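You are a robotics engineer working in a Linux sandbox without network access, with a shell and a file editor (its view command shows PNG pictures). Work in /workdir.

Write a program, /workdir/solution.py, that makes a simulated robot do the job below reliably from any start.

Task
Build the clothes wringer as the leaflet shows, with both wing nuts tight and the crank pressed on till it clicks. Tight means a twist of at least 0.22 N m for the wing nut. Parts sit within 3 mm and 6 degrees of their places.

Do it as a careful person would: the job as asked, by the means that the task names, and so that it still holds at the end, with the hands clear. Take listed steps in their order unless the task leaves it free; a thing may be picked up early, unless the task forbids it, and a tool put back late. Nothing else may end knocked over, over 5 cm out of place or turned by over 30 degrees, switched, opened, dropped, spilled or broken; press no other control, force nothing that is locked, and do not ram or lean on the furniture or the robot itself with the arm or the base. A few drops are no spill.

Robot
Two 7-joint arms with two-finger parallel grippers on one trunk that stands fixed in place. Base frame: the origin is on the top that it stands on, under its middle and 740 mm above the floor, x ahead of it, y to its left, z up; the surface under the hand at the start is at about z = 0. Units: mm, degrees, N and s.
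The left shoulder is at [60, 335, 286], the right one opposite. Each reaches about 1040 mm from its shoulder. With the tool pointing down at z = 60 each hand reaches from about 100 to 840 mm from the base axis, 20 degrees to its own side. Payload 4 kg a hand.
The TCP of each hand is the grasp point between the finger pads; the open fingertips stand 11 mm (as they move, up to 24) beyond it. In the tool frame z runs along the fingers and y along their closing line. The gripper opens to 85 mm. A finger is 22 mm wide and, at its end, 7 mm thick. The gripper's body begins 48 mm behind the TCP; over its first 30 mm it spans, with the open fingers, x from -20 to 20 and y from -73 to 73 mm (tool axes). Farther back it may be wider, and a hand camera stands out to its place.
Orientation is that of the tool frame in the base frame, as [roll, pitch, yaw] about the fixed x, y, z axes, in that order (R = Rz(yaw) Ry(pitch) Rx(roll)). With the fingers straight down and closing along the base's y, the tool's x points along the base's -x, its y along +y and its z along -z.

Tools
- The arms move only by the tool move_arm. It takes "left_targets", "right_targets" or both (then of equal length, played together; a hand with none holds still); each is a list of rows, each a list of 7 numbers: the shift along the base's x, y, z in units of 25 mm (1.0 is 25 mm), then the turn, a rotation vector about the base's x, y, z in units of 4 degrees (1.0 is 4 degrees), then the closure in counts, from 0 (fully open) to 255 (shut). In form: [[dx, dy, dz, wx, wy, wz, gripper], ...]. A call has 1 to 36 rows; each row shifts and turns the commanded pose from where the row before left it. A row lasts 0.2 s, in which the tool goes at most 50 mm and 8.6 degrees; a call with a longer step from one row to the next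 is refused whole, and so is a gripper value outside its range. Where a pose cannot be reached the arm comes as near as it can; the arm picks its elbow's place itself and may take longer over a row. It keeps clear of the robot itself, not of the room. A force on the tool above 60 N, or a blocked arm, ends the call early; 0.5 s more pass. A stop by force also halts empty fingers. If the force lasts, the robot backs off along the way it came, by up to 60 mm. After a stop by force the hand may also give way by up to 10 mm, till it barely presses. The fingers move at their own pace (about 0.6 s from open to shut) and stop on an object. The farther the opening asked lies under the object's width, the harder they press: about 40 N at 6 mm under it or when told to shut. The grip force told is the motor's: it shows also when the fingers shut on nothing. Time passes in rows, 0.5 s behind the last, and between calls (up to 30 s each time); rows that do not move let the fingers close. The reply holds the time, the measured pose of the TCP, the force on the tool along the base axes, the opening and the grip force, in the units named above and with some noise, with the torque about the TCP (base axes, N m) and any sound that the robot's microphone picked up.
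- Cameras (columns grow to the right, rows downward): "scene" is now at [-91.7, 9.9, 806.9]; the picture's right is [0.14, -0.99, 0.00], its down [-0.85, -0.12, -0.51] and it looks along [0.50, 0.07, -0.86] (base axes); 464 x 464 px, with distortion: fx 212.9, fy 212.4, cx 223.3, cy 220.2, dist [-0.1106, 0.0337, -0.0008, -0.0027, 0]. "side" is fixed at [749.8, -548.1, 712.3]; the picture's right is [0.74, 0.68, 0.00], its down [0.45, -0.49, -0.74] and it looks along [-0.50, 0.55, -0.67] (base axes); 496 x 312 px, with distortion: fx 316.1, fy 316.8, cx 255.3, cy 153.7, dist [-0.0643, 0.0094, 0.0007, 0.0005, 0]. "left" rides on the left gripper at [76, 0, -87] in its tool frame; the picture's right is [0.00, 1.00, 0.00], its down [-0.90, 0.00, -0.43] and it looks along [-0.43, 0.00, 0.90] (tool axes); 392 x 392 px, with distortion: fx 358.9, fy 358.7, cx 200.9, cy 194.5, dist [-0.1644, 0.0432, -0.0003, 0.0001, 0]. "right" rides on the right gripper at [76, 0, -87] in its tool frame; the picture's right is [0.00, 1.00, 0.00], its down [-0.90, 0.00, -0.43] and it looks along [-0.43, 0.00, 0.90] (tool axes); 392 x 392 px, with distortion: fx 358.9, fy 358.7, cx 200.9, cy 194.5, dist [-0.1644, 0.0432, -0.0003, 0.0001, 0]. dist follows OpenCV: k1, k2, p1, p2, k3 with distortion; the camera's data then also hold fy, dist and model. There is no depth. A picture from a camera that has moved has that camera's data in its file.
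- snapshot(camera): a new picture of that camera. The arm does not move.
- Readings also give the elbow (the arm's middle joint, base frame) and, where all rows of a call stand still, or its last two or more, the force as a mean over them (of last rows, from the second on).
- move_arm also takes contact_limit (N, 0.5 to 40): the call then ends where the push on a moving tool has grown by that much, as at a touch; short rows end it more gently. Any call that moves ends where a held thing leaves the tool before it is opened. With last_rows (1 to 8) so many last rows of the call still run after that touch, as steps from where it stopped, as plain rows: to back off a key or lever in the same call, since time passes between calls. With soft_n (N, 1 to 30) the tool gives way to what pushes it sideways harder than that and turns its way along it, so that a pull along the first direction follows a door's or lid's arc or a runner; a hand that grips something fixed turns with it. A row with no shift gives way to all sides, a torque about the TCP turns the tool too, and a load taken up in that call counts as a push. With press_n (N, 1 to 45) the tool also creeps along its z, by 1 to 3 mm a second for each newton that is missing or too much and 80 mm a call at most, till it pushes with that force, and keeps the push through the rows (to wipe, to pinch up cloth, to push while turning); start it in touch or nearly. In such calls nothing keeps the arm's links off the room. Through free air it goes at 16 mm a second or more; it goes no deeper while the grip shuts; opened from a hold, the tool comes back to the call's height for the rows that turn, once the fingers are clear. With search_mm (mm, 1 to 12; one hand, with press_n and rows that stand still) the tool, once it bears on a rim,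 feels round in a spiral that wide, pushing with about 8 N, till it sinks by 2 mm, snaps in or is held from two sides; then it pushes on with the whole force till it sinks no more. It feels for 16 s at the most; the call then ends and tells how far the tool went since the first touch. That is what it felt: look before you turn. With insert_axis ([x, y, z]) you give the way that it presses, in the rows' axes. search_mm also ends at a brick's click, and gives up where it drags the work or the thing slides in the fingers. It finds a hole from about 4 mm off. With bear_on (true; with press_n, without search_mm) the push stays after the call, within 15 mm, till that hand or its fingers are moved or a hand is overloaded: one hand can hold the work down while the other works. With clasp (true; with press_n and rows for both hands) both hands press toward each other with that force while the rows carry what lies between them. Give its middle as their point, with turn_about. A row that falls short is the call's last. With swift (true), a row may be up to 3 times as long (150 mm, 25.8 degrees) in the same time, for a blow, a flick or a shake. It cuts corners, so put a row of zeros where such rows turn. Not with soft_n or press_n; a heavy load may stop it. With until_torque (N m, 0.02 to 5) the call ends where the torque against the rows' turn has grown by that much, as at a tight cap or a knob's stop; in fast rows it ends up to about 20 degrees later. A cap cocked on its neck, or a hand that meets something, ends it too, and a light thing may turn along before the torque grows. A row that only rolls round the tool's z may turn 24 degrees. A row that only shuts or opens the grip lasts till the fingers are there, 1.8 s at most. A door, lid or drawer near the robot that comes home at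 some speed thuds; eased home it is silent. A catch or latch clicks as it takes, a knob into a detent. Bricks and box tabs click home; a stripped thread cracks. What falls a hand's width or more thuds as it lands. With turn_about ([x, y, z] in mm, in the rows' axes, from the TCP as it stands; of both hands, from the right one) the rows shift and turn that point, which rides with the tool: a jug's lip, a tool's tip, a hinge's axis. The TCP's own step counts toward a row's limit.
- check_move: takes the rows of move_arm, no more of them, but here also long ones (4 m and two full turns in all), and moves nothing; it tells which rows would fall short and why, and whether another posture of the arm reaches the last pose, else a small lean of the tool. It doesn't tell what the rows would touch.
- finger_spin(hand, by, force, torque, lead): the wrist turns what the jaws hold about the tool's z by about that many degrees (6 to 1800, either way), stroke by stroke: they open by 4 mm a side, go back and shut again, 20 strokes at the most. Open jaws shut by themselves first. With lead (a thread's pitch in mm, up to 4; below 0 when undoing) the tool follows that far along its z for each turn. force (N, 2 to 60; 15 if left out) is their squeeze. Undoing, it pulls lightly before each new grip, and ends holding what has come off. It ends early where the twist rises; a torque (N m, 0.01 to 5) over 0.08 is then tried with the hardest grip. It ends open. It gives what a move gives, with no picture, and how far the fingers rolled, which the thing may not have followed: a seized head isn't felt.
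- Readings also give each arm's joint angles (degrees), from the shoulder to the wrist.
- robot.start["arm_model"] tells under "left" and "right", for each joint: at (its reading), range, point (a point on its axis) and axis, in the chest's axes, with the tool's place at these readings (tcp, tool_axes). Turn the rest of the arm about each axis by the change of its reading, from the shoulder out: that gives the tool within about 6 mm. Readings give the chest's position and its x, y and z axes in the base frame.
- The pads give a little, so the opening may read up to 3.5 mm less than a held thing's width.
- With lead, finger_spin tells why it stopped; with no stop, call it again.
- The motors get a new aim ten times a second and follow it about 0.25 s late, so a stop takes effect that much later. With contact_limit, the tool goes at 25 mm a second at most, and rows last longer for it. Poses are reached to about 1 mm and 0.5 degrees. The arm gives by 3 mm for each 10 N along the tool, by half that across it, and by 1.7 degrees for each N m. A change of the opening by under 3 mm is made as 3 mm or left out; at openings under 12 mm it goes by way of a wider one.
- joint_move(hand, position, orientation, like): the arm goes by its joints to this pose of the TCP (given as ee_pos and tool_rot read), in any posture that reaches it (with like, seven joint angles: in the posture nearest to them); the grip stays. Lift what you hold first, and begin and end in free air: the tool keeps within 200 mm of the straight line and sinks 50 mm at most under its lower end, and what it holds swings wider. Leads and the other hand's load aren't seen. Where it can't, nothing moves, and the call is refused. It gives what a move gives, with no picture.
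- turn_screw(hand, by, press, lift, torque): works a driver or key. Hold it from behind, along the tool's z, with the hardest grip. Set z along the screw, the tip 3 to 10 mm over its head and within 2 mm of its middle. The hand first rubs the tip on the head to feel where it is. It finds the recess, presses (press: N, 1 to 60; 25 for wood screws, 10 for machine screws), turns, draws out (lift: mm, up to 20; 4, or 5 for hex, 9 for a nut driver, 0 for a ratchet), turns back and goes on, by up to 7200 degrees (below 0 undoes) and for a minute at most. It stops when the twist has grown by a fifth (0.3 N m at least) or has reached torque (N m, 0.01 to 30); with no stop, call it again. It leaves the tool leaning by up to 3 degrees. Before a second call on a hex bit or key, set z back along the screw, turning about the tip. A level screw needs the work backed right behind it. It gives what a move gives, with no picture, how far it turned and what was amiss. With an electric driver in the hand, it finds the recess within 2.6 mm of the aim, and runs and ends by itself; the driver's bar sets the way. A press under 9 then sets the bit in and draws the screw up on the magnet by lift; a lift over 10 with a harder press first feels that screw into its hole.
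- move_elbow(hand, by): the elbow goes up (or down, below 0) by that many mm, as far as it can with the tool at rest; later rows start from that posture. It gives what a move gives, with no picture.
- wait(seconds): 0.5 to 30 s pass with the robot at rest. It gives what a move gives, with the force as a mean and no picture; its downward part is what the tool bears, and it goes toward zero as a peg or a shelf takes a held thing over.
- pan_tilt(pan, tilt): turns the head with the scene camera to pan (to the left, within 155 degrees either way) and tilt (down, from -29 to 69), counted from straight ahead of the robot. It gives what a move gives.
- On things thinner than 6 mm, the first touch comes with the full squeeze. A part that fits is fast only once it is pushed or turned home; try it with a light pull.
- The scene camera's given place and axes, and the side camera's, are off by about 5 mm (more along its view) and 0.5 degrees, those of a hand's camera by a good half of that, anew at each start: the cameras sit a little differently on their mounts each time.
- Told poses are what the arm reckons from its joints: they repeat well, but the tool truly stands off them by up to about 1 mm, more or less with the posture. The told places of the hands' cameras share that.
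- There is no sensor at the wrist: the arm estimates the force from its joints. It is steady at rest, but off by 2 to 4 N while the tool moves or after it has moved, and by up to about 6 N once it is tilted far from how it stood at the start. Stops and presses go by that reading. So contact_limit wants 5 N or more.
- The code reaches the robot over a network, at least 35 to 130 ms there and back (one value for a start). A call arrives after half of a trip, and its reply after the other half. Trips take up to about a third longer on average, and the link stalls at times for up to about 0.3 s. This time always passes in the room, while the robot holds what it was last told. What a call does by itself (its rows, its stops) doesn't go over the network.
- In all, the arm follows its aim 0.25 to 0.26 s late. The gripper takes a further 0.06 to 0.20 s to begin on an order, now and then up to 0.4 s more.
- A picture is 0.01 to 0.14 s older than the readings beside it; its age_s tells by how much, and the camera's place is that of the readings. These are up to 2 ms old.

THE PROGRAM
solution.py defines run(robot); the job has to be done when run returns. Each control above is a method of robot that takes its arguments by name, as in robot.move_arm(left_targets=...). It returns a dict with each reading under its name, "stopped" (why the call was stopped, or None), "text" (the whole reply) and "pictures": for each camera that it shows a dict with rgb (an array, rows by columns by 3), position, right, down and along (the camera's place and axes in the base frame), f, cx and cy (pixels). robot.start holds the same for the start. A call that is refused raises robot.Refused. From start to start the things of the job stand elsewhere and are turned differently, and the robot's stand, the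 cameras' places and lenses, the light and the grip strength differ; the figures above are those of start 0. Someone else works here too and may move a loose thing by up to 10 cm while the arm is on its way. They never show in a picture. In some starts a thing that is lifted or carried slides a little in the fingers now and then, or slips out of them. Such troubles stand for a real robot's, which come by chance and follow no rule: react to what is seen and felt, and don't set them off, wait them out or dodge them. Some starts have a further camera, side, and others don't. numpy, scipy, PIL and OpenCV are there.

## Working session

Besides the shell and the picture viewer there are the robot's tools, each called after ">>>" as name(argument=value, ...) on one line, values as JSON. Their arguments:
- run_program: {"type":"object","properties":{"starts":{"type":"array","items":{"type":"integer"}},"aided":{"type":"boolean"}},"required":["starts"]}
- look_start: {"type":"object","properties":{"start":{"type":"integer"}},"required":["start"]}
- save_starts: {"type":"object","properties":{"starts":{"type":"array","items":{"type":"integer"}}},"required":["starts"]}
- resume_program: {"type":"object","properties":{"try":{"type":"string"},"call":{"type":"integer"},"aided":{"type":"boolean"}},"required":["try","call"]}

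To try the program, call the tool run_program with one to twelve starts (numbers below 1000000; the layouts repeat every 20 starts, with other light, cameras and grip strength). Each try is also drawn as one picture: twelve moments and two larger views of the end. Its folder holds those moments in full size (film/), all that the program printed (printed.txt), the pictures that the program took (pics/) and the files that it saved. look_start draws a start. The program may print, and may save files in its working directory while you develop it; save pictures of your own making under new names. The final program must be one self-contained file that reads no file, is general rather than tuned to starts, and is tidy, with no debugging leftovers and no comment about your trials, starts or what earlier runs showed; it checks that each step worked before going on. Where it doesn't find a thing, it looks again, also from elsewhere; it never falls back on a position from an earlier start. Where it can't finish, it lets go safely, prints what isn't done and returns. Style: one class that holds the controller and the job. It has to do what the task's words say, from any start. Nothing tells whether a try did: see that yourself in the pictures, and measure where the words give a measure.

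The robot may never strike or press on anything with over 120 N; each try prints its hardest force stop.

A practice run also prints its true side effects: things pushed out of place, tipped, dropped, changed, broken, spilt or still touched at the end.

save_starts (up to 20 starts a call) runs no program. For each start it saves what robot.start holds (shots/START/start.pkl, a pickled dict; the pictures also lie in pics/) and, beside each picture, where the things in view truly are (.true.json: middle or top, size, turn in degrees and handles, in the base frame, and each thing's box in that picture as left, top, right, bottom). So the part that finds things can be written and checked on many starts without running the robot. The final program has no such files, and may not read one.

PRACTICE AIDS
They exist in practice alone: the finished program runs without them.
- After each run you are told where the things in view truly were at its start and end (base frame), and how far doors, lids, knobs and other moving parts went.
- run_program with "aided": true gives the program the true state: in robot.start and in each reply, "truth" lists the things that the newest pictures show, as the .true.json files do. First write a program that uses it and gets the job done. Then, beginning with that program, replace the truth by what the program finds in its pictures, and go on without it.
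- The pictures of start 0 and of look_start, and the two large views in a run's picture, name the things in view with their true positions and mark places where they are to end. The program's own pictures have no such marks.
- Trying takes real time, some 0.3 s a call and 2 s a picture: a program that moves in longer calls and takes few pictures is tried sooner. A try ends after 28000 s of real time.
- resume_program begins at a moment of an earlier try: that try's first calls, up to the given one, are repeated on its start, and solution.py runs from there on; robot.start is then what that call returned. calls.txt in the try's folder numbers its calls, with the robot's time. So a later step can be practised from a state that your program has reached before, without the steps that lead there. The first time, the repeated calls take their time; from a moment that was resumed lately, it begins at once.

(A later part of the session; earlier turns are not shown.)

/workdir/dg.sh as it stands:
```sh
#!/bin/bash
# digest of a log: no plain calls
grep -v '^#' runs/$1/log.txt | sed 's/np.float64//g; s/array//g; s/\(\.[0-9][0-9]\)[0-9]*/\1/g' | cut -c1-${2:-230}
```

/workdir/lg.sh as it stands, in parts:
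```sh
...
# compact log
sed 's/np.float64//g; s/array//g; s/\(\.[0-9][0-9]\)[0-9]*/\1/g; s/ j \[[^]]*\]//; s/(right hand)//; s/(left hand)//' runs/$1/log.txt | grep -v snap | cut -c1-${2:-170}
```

>>> run_program(starts=[80,81,83,84,86,87,89,90,92,93,96,98], aided=true)

```text
start 80: the program ran to its end; ended at 2389 s after 1189 calls; force stops 0; side effects: none; picture: runs/032_start80/film.png
truly, at the start (base frame, mm): wringer frame middle [385.0, 101.0, 101.0], turned -4.0 degrees; drip pan middle [280.0, 293.0, 15.0], turned 0.0 degrees; bearing block middle [187.0, -205.0, 15.0], turned -90.0 degrees; pressure block middle [311.0, -205.0, 18.0], turned -90.0 degrees; bearing block middle [249.0, -205.0, 15.0], turned -90.0 degrees; pressure block middle [358.0, -180.0, 18.0], turned 85.0 degrees; crank roller middle [280.0, 441.0, 24.0], turned -90.0 degrees; top roller middle [265.0, 371.0, 24.0], turned -90.0 degrees; leaf spring middle [280.0, -269.0, 13.0], turned 0.0 degrees; top bar middle [280.0, -351.0, 12.0], turned 0.0 degrees; wing nut middle [177.0, 160.0, 16.0], turned 0.0 degrees; wing nut middle [177.0, 88.0, 16.0], turned 0.0 degrees; wringer crank middle [178.0, -9.0, 17.0], turned 0.0 degrees; wringer leaflet middle [535.0, -220.0, 133.0], turned -90.0 degrees; wringer tray middle [280.0, -285.0, 7.0], turned -90.0 degrees; roller tray middle [280.0, 365.0, 7.0], turned -90.0 degrees
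truly, at the end (base frame, mm): wringer frame middle [382.0, 108.0, 101.0], turned -1.0 degrees; drip pan middle [383.0, 109.0, 26.0], turned 179.0 degrees; bearing block middle [287.0, 109.0, 56.0], turned -1.0 degrees; pressure block middle [287.0, 110.0, 132.0], turned 179.0 degrees; bearing block middle [477.0, 107.0, 56.0], turned -1.0 degrees; pressure block middle [477.0, 107.0, 132.0], turned -1.0 degrees; crank roller middle [398.0, 108.0, 73.0], turned -90.0 degrees; top roller middle [380.0, 109.0, 112.0], turned -91.0 degrees; leaf spring middle [383.0, 108.0, 154.0], turned 179.0 degrees; top bar middle [383.0, 109.0, 174.0], turned 179.0 degrees; wing nut middle [287.0, 92.0, 193.0], turned -53.0 degrees; wing nut middle [477.0, 125.0, 193.0], turned 22.0 degrees; wringer crank middle [523.0, 115.0, 20.0], turned -8.0 degrees; roller tray middle [280.0, 366.0, 7.0], turned -90.0 degrees; wringer tray middle [280.0, -285.0, 7.0], turned -90.0 degrees
crank: it slipped out of the fingers
crank: no hand can get at it
crank: the frame is not where it seemed to be
crank: the frame is not where it seemed to be
crank: the frame is not to be seen
crank: no hand can get at it
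crank: the arm did not get there
crank: it is not where it seemed to be
Not done: crank

start 81: the program ran to its end; ended at 3520 s after 1853 calls; force stops 0; side effects: none; picture: runs/032_start81/film.png
truly, at the start (base frame, mm): wringer frame middle [327.0, 132.0, 101.0], turned 101.0 degrees; drip pan middle [280.0, 343.0, 15.0], turned 0.0 degrees; bearing block middle [187.0, -155.0, 15.0], turned -90.0 degrees; pressure block middle [311.0, -155.0, 18.0], turned -90.0 degrees; bearing block middle [249.0, -155.0, 15.0], turned -90.0 degrees; pressure block middle [373.0, -155.0, 18.0], turned -90.0 degrees; crank roller middle [280.0, 491.0, 24.0], turned -90.0 degrees; top roller middle [265.0, 421.0, 24.0], turned -90.0 degrees; leaf spring middle [280.0, -219.0, 13.0], turned 0.0 degrees; top bar middle [280.0, -301.0, 12.0], turned 0.0 degrees; wing nut middle [177.0, 210.0, 16.0], turned 0.0 degrees; wing nut middle [177.0, 138.0, 16.0], turned 0.0 degrees; wringer crank middle [178.0, 41.0, 17.0], turned 0.0 degrees; wringer leaflet middle [538.0, -166.0, 133.0], turned -91.0 degrees; wringer tray middle [280.0, -235.0, 7.0], turned -90.0 degrees; roller tray middle [280.0, 415.0, 7.0], turned -90.0 degrees
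truly, at the end (base frame, mm): wringer frame middle [331.0, 130.0, 101.0], turned 100.0 degrees; drip pan middle [332.0, 129.0, 26.0], turned 100.0 degrees; bearing block middle [348.0, 36.0, 56.0], turned 100.0 degrees; pressure block middle [315.0, 224.0, 132.0], turned -80.0 degrees; bearing block middle [316.0, 223.0, 56.0], turned 100.0 degrees; pressure block middle [347.0, 36.0, 132.0], turned -80.0 degrees; crank roller middle [328.0, 145.0, 73.0], turned 10.0 degrees; top roller middle [332.0, 128.0, 112.0], turned -170.0 degrees; leaf spring middle [331.0, 132.0, 154.0], turned -80.0 degrees; top bar middle [330.0, 130.0, 174.0], turned -80.0 degrees; wing nut middle [365.0, 40.0, 193.0], turned -71.0 degrees; wing nut middle [297.0, 221.0, 193.0], turned -32.0 degrees; wringer crank middle [346.0, 365.0, 17.0], turned 84.0 degrees; roller tray middle [280.0, 415.0, 7.0], turned -90.0 degrees
crank: it slipped out of the fingers
crank: it does not go in
crank: it does not go in
crank: it does not go in
crank: it does not go in
crank: it does not go in
crank: it does not go in
crank: it does not go in
Not done: crank

start 83: the program ran to its end; ended at 1957 s after 913 calls; force stops 0; side effects: none; picture: runs/032_start83/film.png
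truly, at the start (base frame, mm): wringer frame middle [343.0, 42.0, 101.0], turned -97.0 degrees; drip pan middle [280.0, 293.0, 15.0], turned 0.0 degrees; bearing block middle [187.0, -205.0, 15.0], turned -90.0 degrees; pressure block middle [317.0, -191.0, 18.0], turned -95.0 degrees; bearing block middle [249.0, -205.0, 15.0], turned -90.0 degrees; pressure block middle [373.0, -205.0, 18.0], turned -90.0 degrees; crank roller middle [280.0, 441.0, 24.0], turned -90.0 degrees; top roller middle [265.0, 371.0, 24.0], turned -90.0 degrees; leaf spring middle [280.0, -269.0, 13.0], turned 0.0 degrees; top bar middle [280.0, -351.0, 12.0], turned 0.0 degrees; wing nut middle [197.0, 155.0, 16.0], turned -3.0 degrees; wing nut middle [156.0, 70.0, 13.0], turned 175.0 degrees; wringer crank middle [188.0, -14.0, 17.0], turned -4.0 degrees; wringer leaflet middle [535.0, -220.0, 133.0], turned -90.0 degrees; wringer tray middle [280.0, -285.0, 7.0], turned -90.0 degrees; crank tray middle [191.0, 55.0, 8.0], turned -93.0 degrees
truly, at the end (base frame, mm): wringer frame middle [343.0, 42.0, 101.0], turned -97.0 degrees; drip pan middle [343.0, 41.0, 26.0], turned 83.0 degrees; bearing block middle [356.0, 135.0, 56.0], turned -97.0 degrees; pressure block middle [356.0, 135.0, 132.0], turned -97.0 degrees; bearing block middle [332.0, -53.0, 56.0], turned -97.0 degrees; pressure block middle [332.0, -53.0, 132.0], turned -97.0 degrees; crank roller middle [345.0, 57.0, 73.0], turned 173.0 degrees; top roller middle [342.0, 39.0, 113.0], turned -7.0 degrees; leaf spring middle [344.0, 41.0, 155.0], turned 82.0 degrees; top bar middle [344.0, 42.0, 174.0], turned 83.0 degrees; wing nut middle [338.0, 138.0, 193.0], turned -41.0 degrees; wing nut middle [349.0, -55.0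, 193.0], turned 167.0 degrees; wringer crank middle [364.0, 201.0, 49.0], turned -10.0 degrees; roller tray middle [280.0, 365.0, 7.0], turned -90.0 degrees; wringer tray middle [280.0, -285.0, 7.0], turned -90.0 degrees
The wringer is built.

start 84: the program ran to its end; ended at 1814 s after 888 calls; force stops 0; side effects: none; picture: runs/032_start84/film.png
truly, at the start (base frame, mm): wringer frame middle [343.0, -82.0, 101.0], turned -96.0 degrees; drip pan middle [280.0, 193.0, 15.0], turned 0.0 degrees; bearing block middle [187.0, -305.0, 15.0], turned -90.0 degrees; pressure block middle [299.0, -320.0, 18.0], turned 2.0 degrees; bearing block middle [249.0, -305.0, 15.0], turned -90.0 degrees; pressure block middle [352.0, -318.0, 18.0], turned -114.0 degrees; crank roller middle [280.0, 341.0, 24.0], turned -90.0 degrees; top roller middle [265.0, 271.0, 24.0], turned -90.0 degrees; leaf spring middle [280.0, -369.0, 13.0], turned 0.0 degrees; top bar middle [280.0, -451.0, 12.0], turned 0.0 degrees; wing nut middle [203.0, 44.0, 16.0], turned -2.0 degrees; wing nut middle [222.0, -27.0, 13.0], turned 126.0 degrees; wringer crank middle [197.0, -125.0, 17.0], turned -3.0 degrees; wringer leaflet middle [545.0, -289.0, 133.0], turned -90.0 degrees; wringer tray middle [280.0, -385.0, 7.0], turned -90.0 degrees
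truly, at the end (base frame, mm): wringer frame middle [343.0, -82.0, 101.0], turned -96.0 degrees; drip pan middle [344.0, -83.0, 26.0], turned 84.0 degrees; bearing block middle [333.0, -177.0, 56.0], turned 84.0 degrees; pressure block middle [333.0, -177.0, 132.0], turned 84.0 degrees; bearing block middle [354.0, 12.0, 56.0], turned -96.0 degrees; pressure block middle [354.0, 12.0, 132.0], turned -96.0 degrees; crank roller middle [344.0, -67.0, 73.0], turned 174.0 degrees; top roller middle [342.0, -85.0, 112.0], turned -6.0 degrees; leaf spring middle [344.0, -83.0, 154.0], turned 84.0 degrees; top bar middle [343.0, -83.0, 174.0], turned 84.0 degrees; wing nut middle [336.0, 15.0, 193.0], turned 11.0 degrees; wing nut middle [350.0, -178.0, 193.0], turned -89.0 degrees; wringer crank middle [361.0, 77.0, 49.0], turned -7.0 degrees; wringer tray middle [280.0, -385.0, 7.0], turned -90.0 degrees; wringer leaflet middle [545.0, -289.0, 133.0], turned -90.0 degrees; roller tray middle [280.0, 265.0, 7.0], turned -90.0 degrees
The wringer is built.

start 86: the program ran to its end; ended at 3696 s after 1847 calls; force stops 0; side effects: none; picture: runs/032_start86/film.png
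truly, at the start (base frame, mm): wringer frame middle [327.0, 52.0, 101.0], turned -85.0 degrees; drip pan middle [280.0, 293.0, 15.0], turned 0.0 degrees; bearing block middle [187.0, -205.0, 15.0], turned -90.0 degrees; pressure block middle [311.0, -205.0, 18.0], turned -90.0 degrees; bearing block middle [249.0, -205.0, 15.0], turned -90.0 degrees; pressure block middle [391.0, -182.0, 18.0], turned 16.0 degrees; crank roller middle [280.0, 441.0, 24.0], turned -90.0 degrees; top roller middle [265.0, 371.0, 24.0], turned -90.0 degrees; leaf spring middle [280.0, -269.0, 13.0], turned 0.0 degrees; top bar middle [280.0, -351.0, 12.0], turned 0.0 degrees; wing nut middle [177.0, 160.0, 16.0], turned 0.0 degrees; wing nut middle [195.0, 50.0, 13.0], turned 173.0 degrees; wringer crank middle [178.0, -9.0, 17.0], turned 0.0 degrees; wringer leaflet middle [538.0, -219.0, 133.0], turned -92.0 degrees; wringer tray middle [280.0, -285.0, 7.0], turned -90.0 degrees; crank tray middle [177.0, 60.0, 8.0], turned -90.0 degrees
truly, at the end (base frame, mm): wringer frame middle [331.0, 50.0, 101.0], turned -87.0 degrees; drip pan middle [332.0, 48.0, 26.0], turned 93.0 degrees; bearing block middle [336.0, -46.0, 56.0], turned -87.0 degrees; pressure block middle [336.0, -46.0, 132.0], turned -87.0 degrees; bearing block middle [326.0, 144.0, 56.0], turned 93.0 degrees; pressure block middle [327.0, 144.0, 132.0], turned -88.0 degrees; crank roller middle [330.0, 65.0, 73.0], turned 3.0 degrees; top roller middle [332.0, 47.0, 112.0], turned -177.0 degrees; leaf spring middle [331.0, 47.0, 154.0], turned 93.0 degrees; top bar middle [331.0, 49.0, 174.0], turned 93.0 degrees; wing nut middle [309.0, 144.0, 193.0], turned -50.0 degrees; wing nut middle [353.0, -45.0,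 193.0], turned -175.0 degrees; wringer crank middle [334.0, 329.0, 17.0], turned 112.0 degrees; roller tray middle [280.0, 365.0, 7.0], turned -90.0 degrees; wringer tray middle [280.0, -285.0, 7.0], turned -90.0 degrees
bearing block: it does not sit in its place
bearing block: it slipped out of the fingers
bearing block: it slipped out of the fingers
crank: it slipped out of the fingers
crank: the arm did not get there
crank: the arm did not get there
crank: the arm did not get there
crank: the arm did not get there
crank: it slipped out of the fingers
crank: it does not go in
crank: it does not go in
Not done: crank

start 87: the program ran to its end; ended at 2546 s after 1322 calls; force stops 0; side effects: none; picture: runs/032_start87/film.png
truly, at the start (base frame, mm): wringer frame middle [371.0, 28.0, 101.0], turned -85.0 degrees; drip pan middle [330.0, 243.0, 15.0], turned 0.0 degrees; bearing block middle [237.0, -255.0, 15.0], turned -90.0 degrees; pressure block middle [351.0, -233.0, 18.0], turned 29.0 degrees; bearing block middle [299.0, -255.0, 15.0], turned -90.0 degrees; pressure block middle [446.0, -270.0, 18.0], turned -142.0 degrees; crank roller middle [330.0, 391.0, 24.0], turned -90.0 degrees; top roller middle [315.0, 321.0, 24.0], turned -90.0 degrees; leaf spring middle [330.0, -319.0, 13.0], turned 0.0 degrees; top bar middle [330.0, -401.0, 12.0], turned 0.0 degrees; wing nut middle [227.0, 110.0, 16.0], turned 0.0 degrees; wing nut middle [227.0, 38.0, 16.0], turned 0.0 degrees; wringer crank middle [228.0, -59.0, 17.0], turned 0.0 degrees; wringer leaflet middle [585.0, -270.0, 133.0], turned -90.0 degrees; crank tray middle [227.0, 10.0, 8.0], turned -90.0 degrees; wringer tray middle [330.0, -335.0, 7.0], turned -90.0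 degrees
truly, at the end (base frame, mm): wringer frame middle [365.0, 23.0, 101.0], turned -85.0 degrees; drip pan middle [366.0, 23.0, 26.0], turned 95.0 degrees; bearing block middle [374.0, -72.0, 56.0], turned 95.0 degrees; pressure block middle [373.0, -71.0, 132.0], turned -85.0 degrees; bearing block middle [357.0, 118.0, 56.0], turned -85.0 degrees; pressure block middle [357.0, 119.0, 132.0], turned -85.0 degrees; crank roller middle [364.0, 39.0, 73.0], turned 5.0 degrees; top roller middle [365.0, 23.0, 112.0], turned 5.0 degrees; leaf spring middle [366.0, 25.0, 154.0], turned 95.0 degrees; top bar middle [365.0, 24.0, 174.0], turned 95.0 degrees; wing nut middle [392.0, -70.0, 193.0], turned -81.0 degrees; wing nut middle [339.0, 117.0, 193.0], turned 27.0 degrees; wringer crank middle [348.0, 192.0, 16.0], turned 32.0 degrees; wringer tray middle [330.0, -335.0, 7.0], turned -90.0 degrees; roller tray middle [330.0, 315.0, 7.0], turned -90.0 degrees
crank: it does not go in
crank: it does not go in
crank: the arm did not get there
crank: it slipped out of the fingers
crank: it slipped out of the fingers
crank: the fingers missed it
crank: the frame is not where it seemed to be
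crank: the frame is not where it seemed to be
Not done: crank

start 89: the program ran to its end; ended at 3219 s after 1559 calls; force stops 0; side effects: none; picture: runs/032_start89/film.png
truly, at the start (base frame, mm): wringer frame middle [319.0, -60.0, 101.0], turned -80.0 degrees; drip pan middle [280.0, 193.0, 15.0], turned 0.0 degrees; bearing block middle [187.0, -305.0, 15.0], turned -90.0 degrees; pressure block middle [320.0, -296.0, 18.0], turned 89.0 degrees; bearing block middle [249.0, -305.0, 15.0], turned -90.0 degrees; pressure block middle [391.0, -325.0, 18.0], turned -2.0 degrees; crank roller middle [280.0, 341.0, 24.0], turned -90.0 degrees; top roller middle [265.0, 271.0, 24.0], turned -90.0 degrees; leaf spring middle [280.0, -369.0, 13.0], turned 0.0 degrees; top bar middle [280.0, -451.0, 12.0], turned 0.0 degrees; wing nut middle [177.0, 60.0, 16.0], turned 0.0 degrees; wing nut middle [144.0, -47.0, 13.0], turned 177.0 degrees; wringer crank middle [178.0, -109.0, 17.0], turned 0.0 degrees; wringer leaflet middle [541.0, -304.0, 133.0], turned -91.0 degrees; wringer tray middle [280.0, -385.0, 7.0], turned -90.0 degrees
truly, at the end (base frame, mm): wringer frame middle [315.0, -63.0, 101.0], turned -78.0 degrees; drip pan middle [316.0, -64.0, 26.0], turned 101.0 degrees; bearing block middle [335.0, -156.0, 56.0], turned 102.0 degrees; pressure block middle [334.0, -156.0, 132.0], turned 102.0 degrees; bearing block middle [296.0, 30.0, 56.0], turned -78.0 degrees; pressure block middle [295.0, 31.0, 132.0], turned -78.0 degrees; crank roller middle [312.0, -48.0, 73.0], turned 12.0 degrees; top roller middle [315.0, -65.0, 112.0], turned 12.0 degrees; leaf spring middle [315.0, -65.0, 154.0], turned 102.0 degrees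; top bar middle [315.0, -64.0, 174.0], turned 102.0 degrees; wing nut middle [278.0, 27.0, 193.0], turned -39.0 degrees; wing nut middle [352.0, -152.0, 193.0], turned 93.0 degrees; wringer crank middle [261.0, 72.0, 20.0], turned 90.0 degrees; wringer tray middle [280.0, -385.0, 7.0], turned -90.0 degrees; wringer leaflet middle [541.0, -304.0, 133.0], turned -91.0 degrees; roller tray middle [281.0, 263.0, 7.0], turned -90.0 degrees
crank roller: no hand can get at it
crank roller: no hand can get at it
crank: it does not go in
crank: the arm did not get there
crank: the arm did not get there
crank: the arm did not get there
crank: it does not lie so that it can be fitted
crank: it slipped out of the fingers
crank: no hand can get at it
crank: no hand can get at it
Not done: crank

start 90: the program ran to its end; ended at 2976 s after 1545 calls; force stops 0; side effects: none; picture: runs/032_start90/film.png
truly, at the start (base frame, mm): wringer frame middle [324.0, -6.0, 101.0], turned -89.0 degrees; drip pan middle [280.0, 193.0, 15.0], turned 0.0 degrees; bearing block middle [190.0, -311.0, 15.0], turned -90.0 degrees; pressure block middle [314.0, -312.0, 18.0], turned -90.0 degrees; bearing block middle [252.0, -311.0, 15.0], turned -90.0 degrees; pressure block middle [390.0, -333.0, 18.0], turned 14.0 degrees; crank roller middle [280.0, 341.0, 24.0], turned -90.0 degrees; top roller middle [265.0, 271.0, 24.0], turned -90.0 degrees; leaf spring middle [282.0, -376.0, 13.0], turned 0.0 degrees; top bar middle [282.0, -458.0, 12.0], turned 0.0 degrees; wing nut middle [181.0, 47.0, 16.0], turned 1.0 degrees; wing nut middle [147.0, -32.0, 13.0], turned 178.0 degrees; wringer crank middle [185.0, -122.0, 17.0], turned 1.0 degrees; wringer leaflet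 middle [535.0, -320.0, 133.0], turned -90.0 degrees; wringer tray middle [282.0, -392.0, 7.0], turned -90.0 degrees; roller tray middle [280.0, 265.0, 7.0], turned -90.0 degrees
truly, at the end (base frame, mm): wringer frame middle [327.0, -9.0, 101.0], turned -91.0 degrees; drip pan middle [328.0, -9.0, 26.0], turned 89.0 degrees; bearing block middle [326.0, -104.0, 56.0], turned 89.0 degrees; pressure block middle [326.0, -104.0, 132.0], turned -91.0 degrees; bearing block middle [328.0, 86.0, 56.0], turned -91.0 degrees; pressure block middle [329.0, 86.0, 132.0], turned 89.0 degrees; crank roller middle [327.0, 6.0, 73.0], turned -1.0 degrees; top roller middle [327.0, -12.0, 112.0], turned -1.0 degrees; leaf spring middle [328.0, -12.0, 154.0], turned 89.0 degrees; top bar middle [328.0, -9.0, 174.0], turned 89.0 degrees; wing nut middle [311.0, 87.0, 193.0], turned -2.0 degrees; wing nut middle [344.0, -104.0, 193.0], turned -76.0 degrees; wringer crank middle [230.0, 224.0, 17.0], turned 164.0 degrees; wringer tray middle [282.0, -392.0, 7.0], turned -90.0 degrees; wringer leaflet middle [535.0, -320.0, 133.0], turned -90.0 degrees; roller tray middle [280.0, 264.0, 7.0], turned -90.0 degrees
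drip pan: it does not sit in its place
pressure block: it slipped out of the fingers
pressure block: no hand can get at it
crank: it slipped out of the fingers
crank: the frame is not where it seemed to be
crank: the frame is not where it seemed to be
crank: it does not go in
crank: it slipped out of the fingers
crank: the frame is not where it seemed to be
crank: the frame is not where it seemed to be
crank: the frame is not where it seemed to be
Not done: crank

start 92: the program ran to its end; ended at 2863 s after 1500 calls; force stops 0; side effects: none; picture: runs/032_start92/film.png
truly, at the start (base frame, mm): wringer frame middle [424.0, 120.0, 101.0], turned -167.0 degrees; drip pan middle [330.0, 293.0, 15.0], turned 0.0 degrees; bearing block middle [237.0, -205.0, 15.0], turned -90.0 degrees; pressure block middle [361.0, -205.0, 18.0], turned -90.0 degrees; bearing block middle [303.0, -186.0, 15.0], turned -154.0 degrees; pressure block middle [423.0, -205.0, 18.0], turned -90.0 degrees; crank roller middle [330.0, 441.0, 24.0], turned -90.0 degrees; top roller middle [315.0, 371.0, 24.0], turned -90.0 degrees; leaf spring middle [330.0, -269.0, 13.0], turned 0.0 degrees; top bar middle [330.0, -351.0, 12.0], turned 0.0 degrees; wing nut middle [227.0, 160.0, 16.0], turned 0.0 degrees; wing nut middle [203.0, 85.0, 13.0], turned -162.0 degrees; wringer crank middle [228.0, -9.0, 17.0], turned 0.0 degrees; wringer leaflet middle [589.0, -205.0, 133.0], turned -91.0 degrees; roller tray middle [330.0, 365.0, 7.0], turned -90.0 degrees; wringer tray middle [330.0, -285.0, 7.0], turned -90.0 degrees
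truly, at the end (base frame, mm): wringer frame middle [433.0, 121.0, 101.0], turned -166.0 degrees; drip pan middle [433.0, 121.0, 26.0], turned -166.0 degrees; bearing block middle [524.0, 143.0, 56.0], turned 14.0 degrees; pressure block middle [524.0, 143.0, 132.0], turned -166.0 degrees; bearing block middle [340.0, 99.0, 56.0], turned -167.0 degrees; pressure block middle [340.0, 98.0, 132.0], turned 14.0 degrees; crank roller middle [412.0, 116.0, 73.0], turned 103.0 degrees; top roller middle [430.0, 121.0, 112.0], turned -76.0 degrees; leaf spring middle [434.0, 121.0, 154.0], turned 14.0 degrees; top bar middle [433.0, 121.0, 174.0], turned -166.0 degrees; wing nut middle [345.0, 81.0, 193.0], turned -62.0 degrees; wing nut middle [521.0, 161.0, 193.0], turned -136.0 degrees; wringer crank middle [264.0, 52.0, 17.0], turned -127.0 degrees; roller tray middle [330.0, 365.0, 7.0], turned -90.0 degrees; wringer tray middle [330.0, -285.0, 7.0], turned -90.0 degrees
crank: it does not go in
crank: it slipped out of the fingers
crank: it is no longer where it was
crank: the frame is not where it seemed to be
crank: the frame is not to be seen
crank: no hand can get at it
crank: it is not where it seemed to be
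crank: it is no longer where it was
Not done: crank

start 93: the program ran to its end; ended at 2131 s after 1040 calls; force stops 0; side effects: none; picture: runs/032_start93/film.png
truly, at the start (base frame, mm): wringer frame middle [397.0, 105.0, 101.0], turned -100.0 degrees; drip pan middle [330.0, 343.0, 15.0], turned 0.0 degrees; bearing block middle [237.0, -155.0, 15.0], turned -90.0 degrees; pressure block middle [361.0, -155.0, 18.0], turned -90.0 degrees; bearing block middle [299.0, -155.0, 15.0], turned -90.0 degrees; pressure block middle [423.0, -155.0, 18.0], turned -90.0 degrees; crank roller middle [330.0, 491.0, 24.0], turned -90.0 degrees; top roller middle [315.0, 421.0, 24.0], turned -90.0 degrees; leaf spring middle [330.0, -219.0, 13.0], turned 0.0 degrees; top bar middle [330.0, -301.0, 12.0], turned 0.0 degrees; wing nut middle [244.0, 197.0, 16.0], turned -2.0 degrees; wing nut middle [267.0, 116.0, 13.0], turned -145.0 degrees; wringer crank middle [238.0, 28.0, 17.0], turned -3.0 degrees; wringer leaflet middle [586.0, -172.0, 133.0], turned -89.0 degrees; roller tray middle [330.0, 415.0, 7.0], turned -90.0 degrees; wringer tray middle [330.0, -235.0, 7.0], turned -90.0 degrees
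truly, at the end (base frame, mm): wringer frame middle [397.0, 105.0, 101.0], turned -100.0 degrees; drip pan middle [397.0, 105.0, 26.0], turned 80.0 degrees; bearing block middle [381.0, 11.0, 56.0], turned -100.0 degrees; pressure block middle [413.0, 198.0, 133.0], turned -100.0 degrees; bearing block middle [413.0, 198.0, 56.0], turned 80.0 degrees; pressure block middle [381.0, 11.0, 132.0], turned -100.0 degrees; crank roller middle [399.0, 120.0, 73.0], turned 171.0 degrees; top roller middle [396.0, 104.0, 112.0], turned -9.0 degrees; leaf spring middle [397.0, 103.0, 155.0], turned -100.0 degrees; top bar middle [396.0, 106.0, 174.0], turned 80.0 degrees; wing nut middle [395.0, 202.0, 193.0], turned -69.0 degrees; wing nut middle [398.0, 8.0, 193.0], turned -170.0 degrees; wringer crank middle [424.0, 263.0, 50.0], turned 90.0 degrees; roller tray middle [330.0, 415.0, 7.0], turned -90.0 degrees
crank: it does not go in
The wringer is built.

start 96: the program ran to its end; ended at 3448 s after 1791 calls; force stops 0; side effects: none; picture: runs/032_start96/film.png
truly, at the start (base frame, mm): wringer frame middle [361.0, -64.0, 101.0], turned -94.0 degrees; drip pan middle [330.0, 193.0, 15.0], turned 0.0 degrees; bearing block middle [237.0, -305.0, 15.0], turned -90.0 degrees; pressure block middle [361.0, -305.0, 18.0], turned -90.0 degrees; bearing block middle [299.0, -305.0, 15.0], turned -90.0 degrees; pressure block middle [405.0, -320.0, 18.0], turned 51.0 degrees; crank roller middle [330.0, 341.0, 24.0], turned -90.0 degrees; top roller middle [315.0, 271.0, 24.0], turned -90.0 degrees; leaf spring middle [330.0, -369.0, 13.0], turned 0.0 degrees; top bar middle [330.0, -451.0, 12.0], turned 0.0 degrees; wing nut middle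 [227.0, 60.0, 16.0], turned 0.0 degrees; wing nut middle [165.0, -6.0, 9.0], turned 51.0 degrees; wringer crank middle [228.0, -109.0, 17.0], turned 0.0 degrees; wringer leaflet middle [585.0, -320.0, 133.0], turned -90.0 degrees; wringer tray middle [330.0, -385.0, 7.0], turned -90.0 degrees; roller tray middle [330.0, 265.0, 7.0], turned -90.0 degrees
truly, at the end (base frame, mm): wringer frame middle [361.0, -64.0, 101.0], turned -94.0 degrees; drip pan middle [362.0, -63.0, 26.0], turned 86.0 degrees; bearing block middle [354.0, -159.0, 56.0], turned 86.0 degrees; pressure block middle [353.0, -159.0, 132.0], turned -94.0 degrees; bearing block middle [368.0, 30.0, 56.0], turned -94.0 degrees; pressure block middle [368.0, 30.0, 132.0], turned 86.0 degrees; crank roller middle [362.0, -47.0, 73.0], turned 175.0 degrees; top roller middle [361.0, -64.0, 112.0], turned -4.0 degrees; leaf spring middle [361.0, -67.0, 154.0], turned 86.0 degrees; top bar middle [362.0, -64.0, 174.0], turned 86.0 degrees; wing nut middle [350.0, 32.0, 193.0], turned 12.0 degrees; wing nut middle [372.0, -160.0, 193.0], turned 99.0 degrees; wringer crank middle [375.0, 97.0, 49.0], turned -5.0 degrees; wringer tray middle [330.0, -385.0, 7.0], turned -90.0 degrees; roller tray middle [331.0, 264.0, 7.0], turned -90.0 degrees; wringer leaflet middle [585.0, -320.0, 133.0], turned -90.0 degrees
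crank: it does not go in
crank: it does not go in
crank: the fingers missed it
crank: it slipped out of the fingers
crank: it slipped out of the fingers
crank: it does not go in
crank: it does not go in
crank: it does not turn down
The wringer is built.

start 98: the program ran to its end; ended at 1874 s after 906 calls; force stops 0; side effects: none; picture: runs/032_start98/film.png
truly, at the start (base frame, mm): wringer frame middle [378.0, 22.0, 101.0], turned -87.0 degrees; drip pan middle [330.0, 243.0, 15.0], turned 0.0 degrees; bearing block middle [237.0, -255.0, 15.0], turned -90.0 degrees; pressure block middle [361.0, -255.0, 18.0], turned -90.0 degrees; bearing block middle [299.0, -255.0, 15.0], turned -90.0 degrees; pressure block middle [439.0, -241.0, 18.0], turned 70.0 degrees; crank roller middle [330.0, 391.0, 24.0], turned -90.0 degrees; top roller middle [315.0, 321.0, 24.0], turned -90.0 degrees; leaf spring middle [330.0, -319.0, 13.0], turned 0.0 degrees; top bar middle [330.0, -401.0, 12.0], turned 0.0 degrees; wing nut middle [227.0, 110.0, 16.0], turned 0.0 degrees; wing nut middle [210.0, 21.0, 13.0], turned -136.0 degrees; wringer crank middle [228.0, -59.0, 17.0], turned 0.0 degrees; wringer leaflet middle [585.0, -270.0, 133.0], turned -90.0 degrees; wringer tray middle [330.0, -335.0, 7.0], turned -90.0 degrees; crank tray middle [227.0, 10.0, 8.0], turned -90.0 degrees
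truly, at the end (base frame, mm): wringer frame middle [378.0, 22.0, 101.0], turned -87.0 degrees; drip pan middle [377.0, 21.0, 26.0], turned 93.0 degrees; bearing block middle [383.0, -74.0, 56.0], turned 93.0 degrees; pressure block middle [383.0, -74.0, 132.0], turned -87.0 degrees; bearing block middle [374.0, 116.0, 56.0], turned -87.0 degrees; pressure block middle [374.0, 116.0, 133.0], turned 93.0 degrees; crank roller middle [377.0, 37.0, 73.0], turned -177.0 degrees; top roller middle [377.0, 21.0, 113.0], turned -178.0 degrees; leaf spring middle [378.0, 22.0, 155.0], turned 93.0 degrees; top bar middle [377.0, 23.0, 174.0], turned 93.0 degrees; wing nut middle [355.0, 116.0, 193.0], turned 12.0 degrees; wing nut middle [401.0, -72.0, 193.0], turned -85.0 degrees; wringer crank middle [369.0, 182.0, 49.0], turned 169.0 degrees; wringer tray middle [330.0, -335.0, 7.0], turned -90.0 degrees; roller tray middle [330.0, 315.0, 7.0], turned -90.0 degrees
The wringer is built.
```

```bash
cd /workdir; for s in 80 81 87 98; do echo "== $s"; ./dg.sh 032_start$s 200 | grep -v "^found\|^calib" | awk '/KEEP crank [0-9]/{f=1} f{print; if(/TROUBLE/) exit}' | cut -c1-170 | head -24; done
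```

```text
== 80
==== KEEP crank 788
inspect crank [154.79 26.42 15.4 ] -90 [0.12 0.99 0.11] True [0.81 0.91 853. ] TRUE [178.0, -9.0, 17.0] y0.0 t85 d[0.61 1.45 0.96]
plan crank 1.24 left 0.14 ((0.31), 0) 0 lean [23.16 5.63 -0. ] [-11.41 31.21 0. ] w 24 88 172
near [-0.14 -1.03 0.98] [154.65 25.39 16.38] [6.96 80.42 6.56] 0.88 TRUE [178.0, -9.0, 17.0] y0.0 t85 d[-0.54 0.61 0.72]
near [-0.04 -0.33 0.95] [154.61 25.05 17.33] [6.16 80.98 6.55] 0.8 TRUE [178.0, -9.0, 17.0] y0.0 t85 d[-0.98 -0.29 0.58]
held [1.49 0.02 0.1 -0.31 -0.23 -0.31] seen [1.34 0.01 0.45 -0.05 -0.03 -0.22] 0.83 0.82 TRUE [178.0, -9.0, 17.0] y0.0 t85 d[-1.31 -0.24 0.37]
watch SLID 2.3 0.49 0.69 TRUE [581.0, 180.0, 183.0] y86.0 t94 d[-0.6 -9.97 0.55]
frame [-0.6 0.11 0.31 0. -0. 0.02] [(0.77)]
guide [0.43 -0.36 0.22 0. -0. 0.02]
watch 0.45 0.75 0.76 TRUE [576.0, 110.0, 65.0] y86.0 t91 d[-1.03 -7.8 1.01]
frame [-0.51 0.3 0.47 0. -0. -0. ] [(0.77), (0.52)]
guide [0.53 -0.1 0.39 0. -0. -0. ]
POKE crank [0. 0.] 0.84
TROUBLE crank it slipped out of the fingers
== 81
==== KEEP crank 763
inspect crank [154.2 75.04 17.81] -89 [0.08 0.99 0.13] True [0.77 0.93 856. ] TRUE [178.0, 41.0, 17.0] y0.0 t85 d[-1.02 -0.75 0.1 ]
plan crank 0.67 left 0.06 ((0.31), 0) 0 lean [25.34 6.94 -0. ] [-32.39 7.43 0. ] w 24 88 -75
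near [-0.09 -0.49 -0.19] [154.12 74.55 17.63] [5.99 80.52 7.32] 0.95 TRUE [178.0, 41.0, 17.0] y0.0 t85 d[-1.51 -0.48 0.04]
near [-0.07 0.07 -0.41] [154.04 74.62 17.22] [6.02 80.88 6.83] 0.8 TRUE [178.0, 41.0, 17.0] y0.0 t85 d[-1.4 -0.08 0.03]
held [0.01 0.24 -0.16 0.25 -0.46 0.04] seen [-0.18 0.22 0.27 0.68 -0.21 0.22] 0.77 0.79 TRUE [178.0, 41.0, 17.0] y-1.0 t85 d[-2.74 0.07 -0.07]
watch 0.71 0.75 0.84 TRUE [336.0, 326.0, 277.0] y-169.0 t91 d[-1.79 4.76 -1.15]
frame [-0.65 0.96 -0. 0. -0. -0.19] [(0.74)]
guide [-0.05 0.8 -0.07 0. -0. -0.19]
watch 0.32 0.7 0.71 TRUE [267.0, 313.0, 77.0] y-169.0 t91 d[-1.53 4.84 -1.73]
frame [-0.83 1.03 0.15 0. -0. -0.21] [(0.76), (0.55)]
guide [-0.17 1.26 0.15 0. -0. -0.21]
POKE crank [0. 0.] 19.65
watch SLID 2.31 0.39 0.67 TRUE [266.0, 313.0, 75.0] y-169.0 t94 d[-1.26 3.23 -0.97]
frame [-0.92 1.13 0.03 0. -0. -0.21] [(0.77), (0.56)]
guide [-0.32 1.05 0.05 0. -0. -0.21]
POKE crank [0. 0.] 19.78
watch SLID 2.9 0.36 0.73 TRUE [266.0, 313.0, 74.0] y-169.0 t95 d[-1.23 1.21 -1.33]
frame [-0.75 0.99 0.1 0. -0. -0.2 ] [(0.75), (0.57)]
guide [-0.02 1.06 0.04 0. -0. -0.2 ]
POKE crank [1. 0.] 18.3
watch 0.57 0.66 0.7 TRUE [265.0, 313.0, 76.0] y-169.0 t91 d[-1.13 3.83 -1.67]
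frame [-0.76 0.95 0.01 0. -0. -0.19] [(0.74), (0.49)]
guide [0.04 0.91 -0.11 0. -0. -0.19]
== 87
==== KEEP crank 756
inspect crank [202.91 -23.88 17.81] -90 [0.09 0.99 0.11] True [0.75 0.88 848. ] TRUE [228.0, -59.0, 17.0] y0.0 t85 d[0.06 -0.7 -1.17]
plan crank 0.71 left 0.05 ((0.31), 0) 0 lean [24.94 5.62 -0. ] [-31.46 10.7 0. ] w 24 88 -81
near [1. -1.37 0.19] [203.91 -25.25 18. ] [2.61 83.8 5.62] 0.96 TRUE [228.0, -59.0, 17.0] y0.0 t85 d[-1.29 -0.93 -0.19]
near [-0.16 0.3 -0.91] [203.75 -24.95 17.09] [3.07 83.19 6.07] 0.72 TRUE [228.0, -59.0, 17.0] y0.0 t85 d[-0.95 -0.01 -0.27]
held [-0.88 0.01 -0.8 0.15 2.17 0.93] seen [-0.97 -0.01 -0.61 0.35 2.45 1.1 ] 0.83 0.82 TRUE [228.0, -59.0, 17.0] y-1.0 t85 d[-2.06 0.15 -0.4 ]
watch 0.4 0.83 0.85 TRUE [260.0, 208.0, 278.0] y-175.0 t91 d[-0.81 5.38 -1.26]
frame [-1.24 0.02 0.21 0. -0. -0.05] [(0.89)]
guide [-0.68 -0.66 0.18 0. -0. -0.05]
watch SLID 2.96 0.39 0.79 TRUE [330.0, 214.0, 76.0] y-174.0 t94 d[-1.34 3.16 -0.98]
frame [-1.54 -0. -0.25 0. 0. -0.08] [(0.91), (0.64)]
guide [-1.01 -0.9 -0.21 0. -0. -0.08]
POKE crank [0. 0.] 8.88
watch SLID 4.89 0.32 0.81 TRUE [330.0, 202.0, 73.0] y-174.0 t97 d[-0.91 -0.34 -1.05]
frame [-1.59 -0. -0.15 0. -0. -0.08] [(0.89), (0.56)]
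guide [-0.99 -0.78 -0.13 0. -0. -0.08]
POKE crank [0. 0.] 15.28
watch SLID 16.88 0.24 0.37 TRUE [329.0, 199.0, 57.0] y-166.0 t112 d[-0.34 -13.43 5.42]
frame [-1.33 0.04 0.2 0. -0. -0.04] [(0.88), (0.51)]
guide [-0.85 -0.78 0.31 0. -0. -0.04]
POKE crank [1. 0.] 14.14
watch SLID 5.92 0.33 0.76 TRUE [328.0, 203.0, 63.0] y-171.0 t102 d[1.97 -9.51 3.58]
frame [-1.47 0. 0.08 0. -0. -0.06] [(0.89), (0.63)]
guide [-0.92 -0.46 0.15 0. -0. -0.06]
== 98
==== KEEP crank 819
inspect crank [203.66 -23.74 16.14] -90 [0.1 0.99 0.12] True [0.77 0.95 842. ] TRUE [228.0, -59.0, 17.0] y0.0 t85 d[0.35 0.87 -0.23]
plan crank 0.77 left 0.12 ((0.31), 0) 0 lean [24.26 6.54 -0. ] [-30.93 12.13 0. ] w 24 88 -83
near [-0.5 -0.36 0.88] [203.16 -24.11 17.02] [3.73 82.12 6.93] 0.85 TRUE [228.0, -59.0, 17.0] y0.0 t85 d[-0.09 0.09 -0.84]
near [-0.01 -0.57 0.39] [203.15 -24.68 17.41] [4.8 81.56 6.93] 0.69 TRUE [228.0, -59.0, 17.0] y0.0 t85 d[-0.7 -0.24 -0.9 ]
held [1.23 0.39 0.85 0.73 0.47 0.04] seen [1.07 0.37 1.2 1.04 0.8 0.21] 0.8 0.8 TRUE [228.0, -59.0, 17.0] y0.0 t85 d[-1.18 -0.19 -0.88]
watch 0.24 0.78 0.84 TRUE [275.0, 207.0, 277.0] y-177.0 t91 d[-1.07 5.51 0.31]
frame [-0.89 -0.13 0.28 0. -0. -0.05] [(0.83)]
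guide [0.28 -0.82 0.21 0. -0. -0.05]
watch 0.17 0.78 0.79 TRUE [346.0, 211.0, 77.0] y-177.0 t91 d[-0.87 5.49 0.39]
frame [-1.07 -0.17 0.27 0. -0. -0.07] [(0.85), (0.56)]
guide [0.17 -0.85 0.24 0. -0. -0.07]
POKE crank [0. 0.] 20.64
watch 0.39 0.8 0.78 TRUE [346.0, 211.0, 78.0] y-178.0 t92 d[-1.53 4.53 -0.38]
frame [-1.14 -0.15 0.3 0.01 -0. -0.07] [(0.86), (0.61)]
guide [0.22 -0.85 0.12 0.01 -0. -0.08]
POKE crank [0. 0.] 18.17
watch SLID 3.38 0.29 0.65 TRUE [344.0, 211.0, 73.0] y-178.0 t98 d[-2.16 0.11 -0.49]
frame [-1.08 -0.17 0.25 0.01 -0. -0.08] [(0.85), (0.53)]
guide [0.22 -0.85 0.1 0.01 -0. -0.08]
POKE crank [1. 0.] 3.0
SEATED crank 1 True 1.8 [-0.75 -0.75 1.49 104.77 -0.68 -0.16] [0.69 0.78] TRUE [348.0, 181.0, 79.0] y-177.0 t90 d[0.28 5.51 0.88]
SEATED crank 1 True 1.7 [-0.1 0.43 1.59 72.69 -0.22 0.17] [0.77 0.85] TRUE [347.0, 181.0, 66.0] y-177.0 t90 d[-0.4 -8.35 -0.05]
SEATED crank 1 True 1.2 [-1.06 0.24 0.48 40.17 -1.88 -0.43] [0.69 0.84] TRUE [354.0, 181.0, 54.0] y-177.0 t90 d[-0.09 -19.25 -8.47]
```

```bash
cd /workdir && cat /tmp/odd1 | cut -c1-900 | grep -o "[a-z ]*[0-9]@\[[^]]*\] [^|]*NONE" | head -40; wc -l /tmp/odd1; tail -3 /tmp/odd1 | cut -c1-300
```

```text
 wing 2@[-30 134] NONE
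16 /tmp/odd1
14 drip 2@[145  45] [r1.0 w22 15>47 up0.7]r0.5 | beari2@[-198  149] [r0.5 w26 30>60 up-1.0]r1.0 | beari2@[-68 -61] [l3.3 w26 30>40 up0.9]r0.7 | crank0@[212  33] r0.4 | top r0@[156  53] r0.3 | press2@[-155   59] [r0.7 w26 30>60 up1.0]r0.5 | press2@[-105  -63] [r2.6 w42 33>42 up0.9]r0.4 | leaf 1@[-132
16 drip 2@[27 53] [l1.0 w22 15>33 up0.5]r0.4 | beari2@[-146   44] [r3.5 w22 30>30 up0.0][l0.6 w26 45>45 up-1.0]r0.8 | beari1@[35 92] [r0.7 w26 45>45 up1.0]r0.8 | crank0@[456  34] l0.7 | top r0@[245  44] r0.2 | press1@[62 57] [r0.6 w26 30>60 up-1.0]r0.5 | press2@[-124  -97] [r0.6 w26 30>60 up1.0]r0.4
19 drip 1@[197  76] [l3.3 w58 0>0 up-1.0][l3.5 w58 60>60 up0.5]r0.5 | beari1@[-191  138] [r0.5 w26 30>60 up1.0]l0.9 | beari1@[-118   38] [l4.0 w22 30>30 up0.0][l0.5 w26 30>60 up-1.0]l0.9 | crank0@[224  79] l0.5 | top r0@[194  87] l0.2 | press0@[  9 -51] r0.6 | press1@[-187  -39] [l0.8 w26 30>60 up1.
```

```bash
cd /workdir && for s in 80 81 87; do echo "== $s"; sed 's/np.float64//g; s/array//g; s/\(\.[0-9][0-9]\)[0-9]*/\1/g; s/ j \[[^]]*\]//; s/(right hand)//; s/(left hand)//' runs/032_start$s/log.txt | awk '/KEEP crank [0-9]/{f=1} f&&/^held/{g=1} g{print; if(/TROUBLE/) exit}' | grep -v "snap l\|snap r\|^frame\|^guide" | cut -c1-200 | sed -n 6,20p; done; ls runs/032_start81 | grep "o\(7[89]\|80\)[0-9]_aim.jpg"
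```

```text
== 80
#820 t1777/2787 17 l [552.7 164.9 289.8] [172.1 14.2 -9.5] F [-1.3 0. -0.2] T [-0.11 -0.13 0.04] o 23.9 28.0
#821 t1778/2788 move_elbow l {'by': 300} [552.3 164.8 289.8] [172.1 14.2 -9.6] F [-1.4 -0.1 -0.2] T [-0.09 -0.16 0.03] o 23.9 27.7
#822 t1780/2790 5 l [552.3 165.1 210.1] [162.7 28.5 -12.8] F [-1.2 0.6 0.7] T [-0.07 -0.11 0.2 ] o 23.9 28.5
watch SLID 2.3 0.49 0.69 TRUE [581.0, 180.0, 183.0] y86.0 t94 d[-0.6 -9.97 0.55]
#824 t1782/2793 4 l [546.4 94.1 210.2] [163.5 25.7 -11.8] F [0. 1.5 -0.3] T [-0.15 0.23 0.21] o 23.9 28.3
#825 t1788/2801 25 l {'contact_limit': 9} [546.3 94.9 90.2] [163.5 25.7 -11.8] F [-0.5 -0.1 0.6] T [-0.03 -0.02 0.27] o 23.9 28.2
watch 0.45 0.75 0.76 TRUE [576.0, 110.0, 65.0] y86.0 t91 d[-1.03 -7.8 1.01]
#827 t1789/2804 3 l [542.5 95.5 91.5] [163.5 25.6 -11.8] F [1.9 0.2 -0.4] T [0.02 0.36 0.07] o 23.9 28.0
#828 t1795/2817 24 l {'contact_limit': 9} [517.5 97.7 91.7] [163.6 24.9 -11.4] F [9.2 -1.5 0.1] T [-0.05 0.07 0.31] o 23.9 28.3
POKE crank [0. 0.] 0.84
#829 t1797/2823 6 l [517.1 97.9 92. ] [163.6 24.4 -11.2] F [14.66 -2.51 -1.58] T [-0.06 -0.03 0.32] o 23.9 27.5
#830 t1798/2828 6 l [515. 98.4 92.4] [163.7 24. -11.2] F [18.38 -3.68 -2.88] T [-0.19 -0.13 0.26] o 23.9 28.0
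#831 t1800/2832 6 l [511. 98.7 92.8] [163.7 24. -11.1] F [18.16 -1.67 -0.87] T [-0.3 -0.17 0.43] o 23.9 27.3
#832 t1803/2839 6 l [507.6 99. 93.4] [163.5 25. -11.2] F [20.3 -4.11 -0.92] T [-0.07 0.46 0.28] o 18.1 5.9
TROUBLE crank it slipped out of the fingers
== 81
#795 t1702/2767 28 l [367.8 306.4 290. ] [-162.9 28.2 109.6] F [0.3 -2.3 -0.1] T [0.1 0.11 0.16] o 24.1 30.0
#796 t1703/2768 move_elbow l {'by': 300} [367.8 306.2 290.2] [-163. 28.2 109.5] F [0.3 -2.4 -0.2] T [0.1 0.12 0.15] o 24.1 30.1
#797 t1704/2769 2 l [368.3 306. 289.9] [-163.1 28.5 109.7] F [0.3 -1.5 0. ] T [0.01 0.2 0.14] o 24.1 29.9
watch 0.71 0.75 0.84 TRUE [336.0, 326.0, 277.0] y-169.0 t91 d[-1.79 4.76 -1.15]
#799 t1705/2772 4 l [300.1 292.5 289.8] [-163.1 28.5 109.7] F [2.9 -1.2 0.1] T [0.36 0.38 0.19] o 24.1 30.2
#800 t1713/2781 36 l {'contact_limit': 9} [299.8 293.1 113.7] [-163.1 28.6 109.7] F [0.3 -1.7 1.3] T [0.18 0.05 0.26] o 24.1 29.8
#801 t1715/2784 6 l {'contact_limit': 9} [299.9 292.7 89.7] [-163.1 28.6 109.7] F [-0.9 -0.8 2. ] T [0.17 -0.11 0.4 ] o 24.1 30.1
watch 0.32 0.7 0.71 TRUE [267.0, 313.0, 77.0] y-169.0 t91 d[-1.53 4.84 -1.73]
#803 t1717/2786 4 l [300.5 288.9 89.7] [-163.1 28.6 109.2] F [1. -1. 0.3] T [0.07 0.2 0.28] o 24.1 29.9
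#804 t1719/2791 24 l {'contact_limit': 9} [301.8 282.6 89.8] [-163.2 28.4 109.2] F [0. -0.6 0.6] T [0.09 -0.12 0.3 ] o 24.1 29.9 stopped in row 9 : the force on the tool changed by as much as was aske
POKE crank [0. 0.] 19.65
#805 t1721/2794 7 l [298.8 292.2 89.3] [-163.2 28.4 109.2] F [0.4 -1.6 -0.1] T [0.2 0.05 0.22] o 24.1 30.6
watch SLID 2.31 0.39 0.67 TRUE [266.0, 313.0, 75.0] y-169.0 t94 d[-1.26 3.23 -0.97]
#807 t1723/2796 4 l [300.8 287.6 89.7] [-163.4 25.2 108.7] F [0.5 0.3 0.7] T [-0.01 0.16 0.3 ] o 24.1 29.8
#808 t1725/2801 24 l {'contact_limit': 9} [301.9 281.6 89.9] [-163.5 25. 108.8] F [0.3 -1.4 -0.7] T [-0.03 0.07 0.33] o 24.1 30.3 stopped in row 10 : the force on the tool changed by as much as was as
== 87
#791 t1662/2634 27 l [288.9 185.2 289.6] [-161.9 30.8 105.8] F [0.1 0.3 -0.8] T [0.07 -0.46 -0.26] o 24.0 28.6
#792 t1663/2635 move_elbow l {'by': 300} [289.1 185.3 289.5] [-161.9 30.8 105.7] F [0.2 0.3 -0.9] T [0.07 -0.45 -0.26] o 24.0 28.9
#793 t1664/2636 2 l [290.3 184.2 289.2] [-161.9 30.8 105.7] F [-0.7 1.3 0.2] T [-0.11 -0.4 -0.08] o 24.0 29.1
watch 0.4 0.83 0.85 TRUE [260.0, 208.0, 278.0] y-175.0 t91 d[-0.81 5.38 -1.26]
#795 t1666/2639 4 l [361.1 191.1 289.6] [-162.5 30.4 105.3] F [-2.6 -0.6 -1.6] T [-0.13 -0.67 -0.05] o 24.0 29.4
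#796 t1674/2649 36 l {'contact_limit': 9} [360.1 189.8 113. ] [-162.4 30.4 105.4] F [-0.7 1.6 0.8] T [-0.03 -0.4 -0.01] o 24.0 28.8
#797 t1676/2651 6 l {'contact_limit': 9} [360.8 190.8 89.2] [-162.5 30.4 105.3] F [3.1 1.4 2.5] T [0.15 -0.05 -0.19] o 24.0 28.7
watch SLID 2.96 0.39 0.79 TRUE [330.0, 214.0, 76.0] y-174.0 t94 d[-1.34 3.16 -0.98]
#799 t1677/2655 4 l [361.5 185.1 89.2] [-162.9 27.6 103.8] F [1.5 1.7 -0.8] T [-0.1 -0.1 -0.17] o 24.0 28.7
#800 t1681/2665 24 l {'contact_limit': 9} [363.1 167.9 90.3] [-162.9 27.5 103.7] F [2. 4.2 -0.4] T [-0.41 0.04 -0.19] o 24.0 28.5 stopped in row 16 : the force on the tool changed by as much as was as
POKE crank [0. 0.] 8.88
#801 t1683/2671 7 l [361.9 177.2 89.1] [-162.3 27.6 103.9] F [0.6 -2.6 4.9] T [0.04 -0.4 -0.12] o 24.0 28.8
watch SLID 4.89 0.32 0.81 TRUE [330.0, 202.0, 73.0] y-174.0 t97 d[-0.91 -0.34 -1.05]
#803 t1685/2678 4 l [362.1 173.2 87.8] [-163.5 22. 102.1] F [-1.6 2. -0.9] T [-0.08 0.06 0. ] o 22.0 19.0
#804 t1687/2683 16 l {'contact_limit': 9} [362.1 172.2 87.7] [-163.5 21.6 102.2] F [0.1 1.9 -1.5] T [-0.23 0.09 -0.03] o 22.0 18.9 stopped in row 5 : the force on the tool changed by as much as was as
o798_aim.jpg
o802_aim.jpg
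o806_aim.jpg
```

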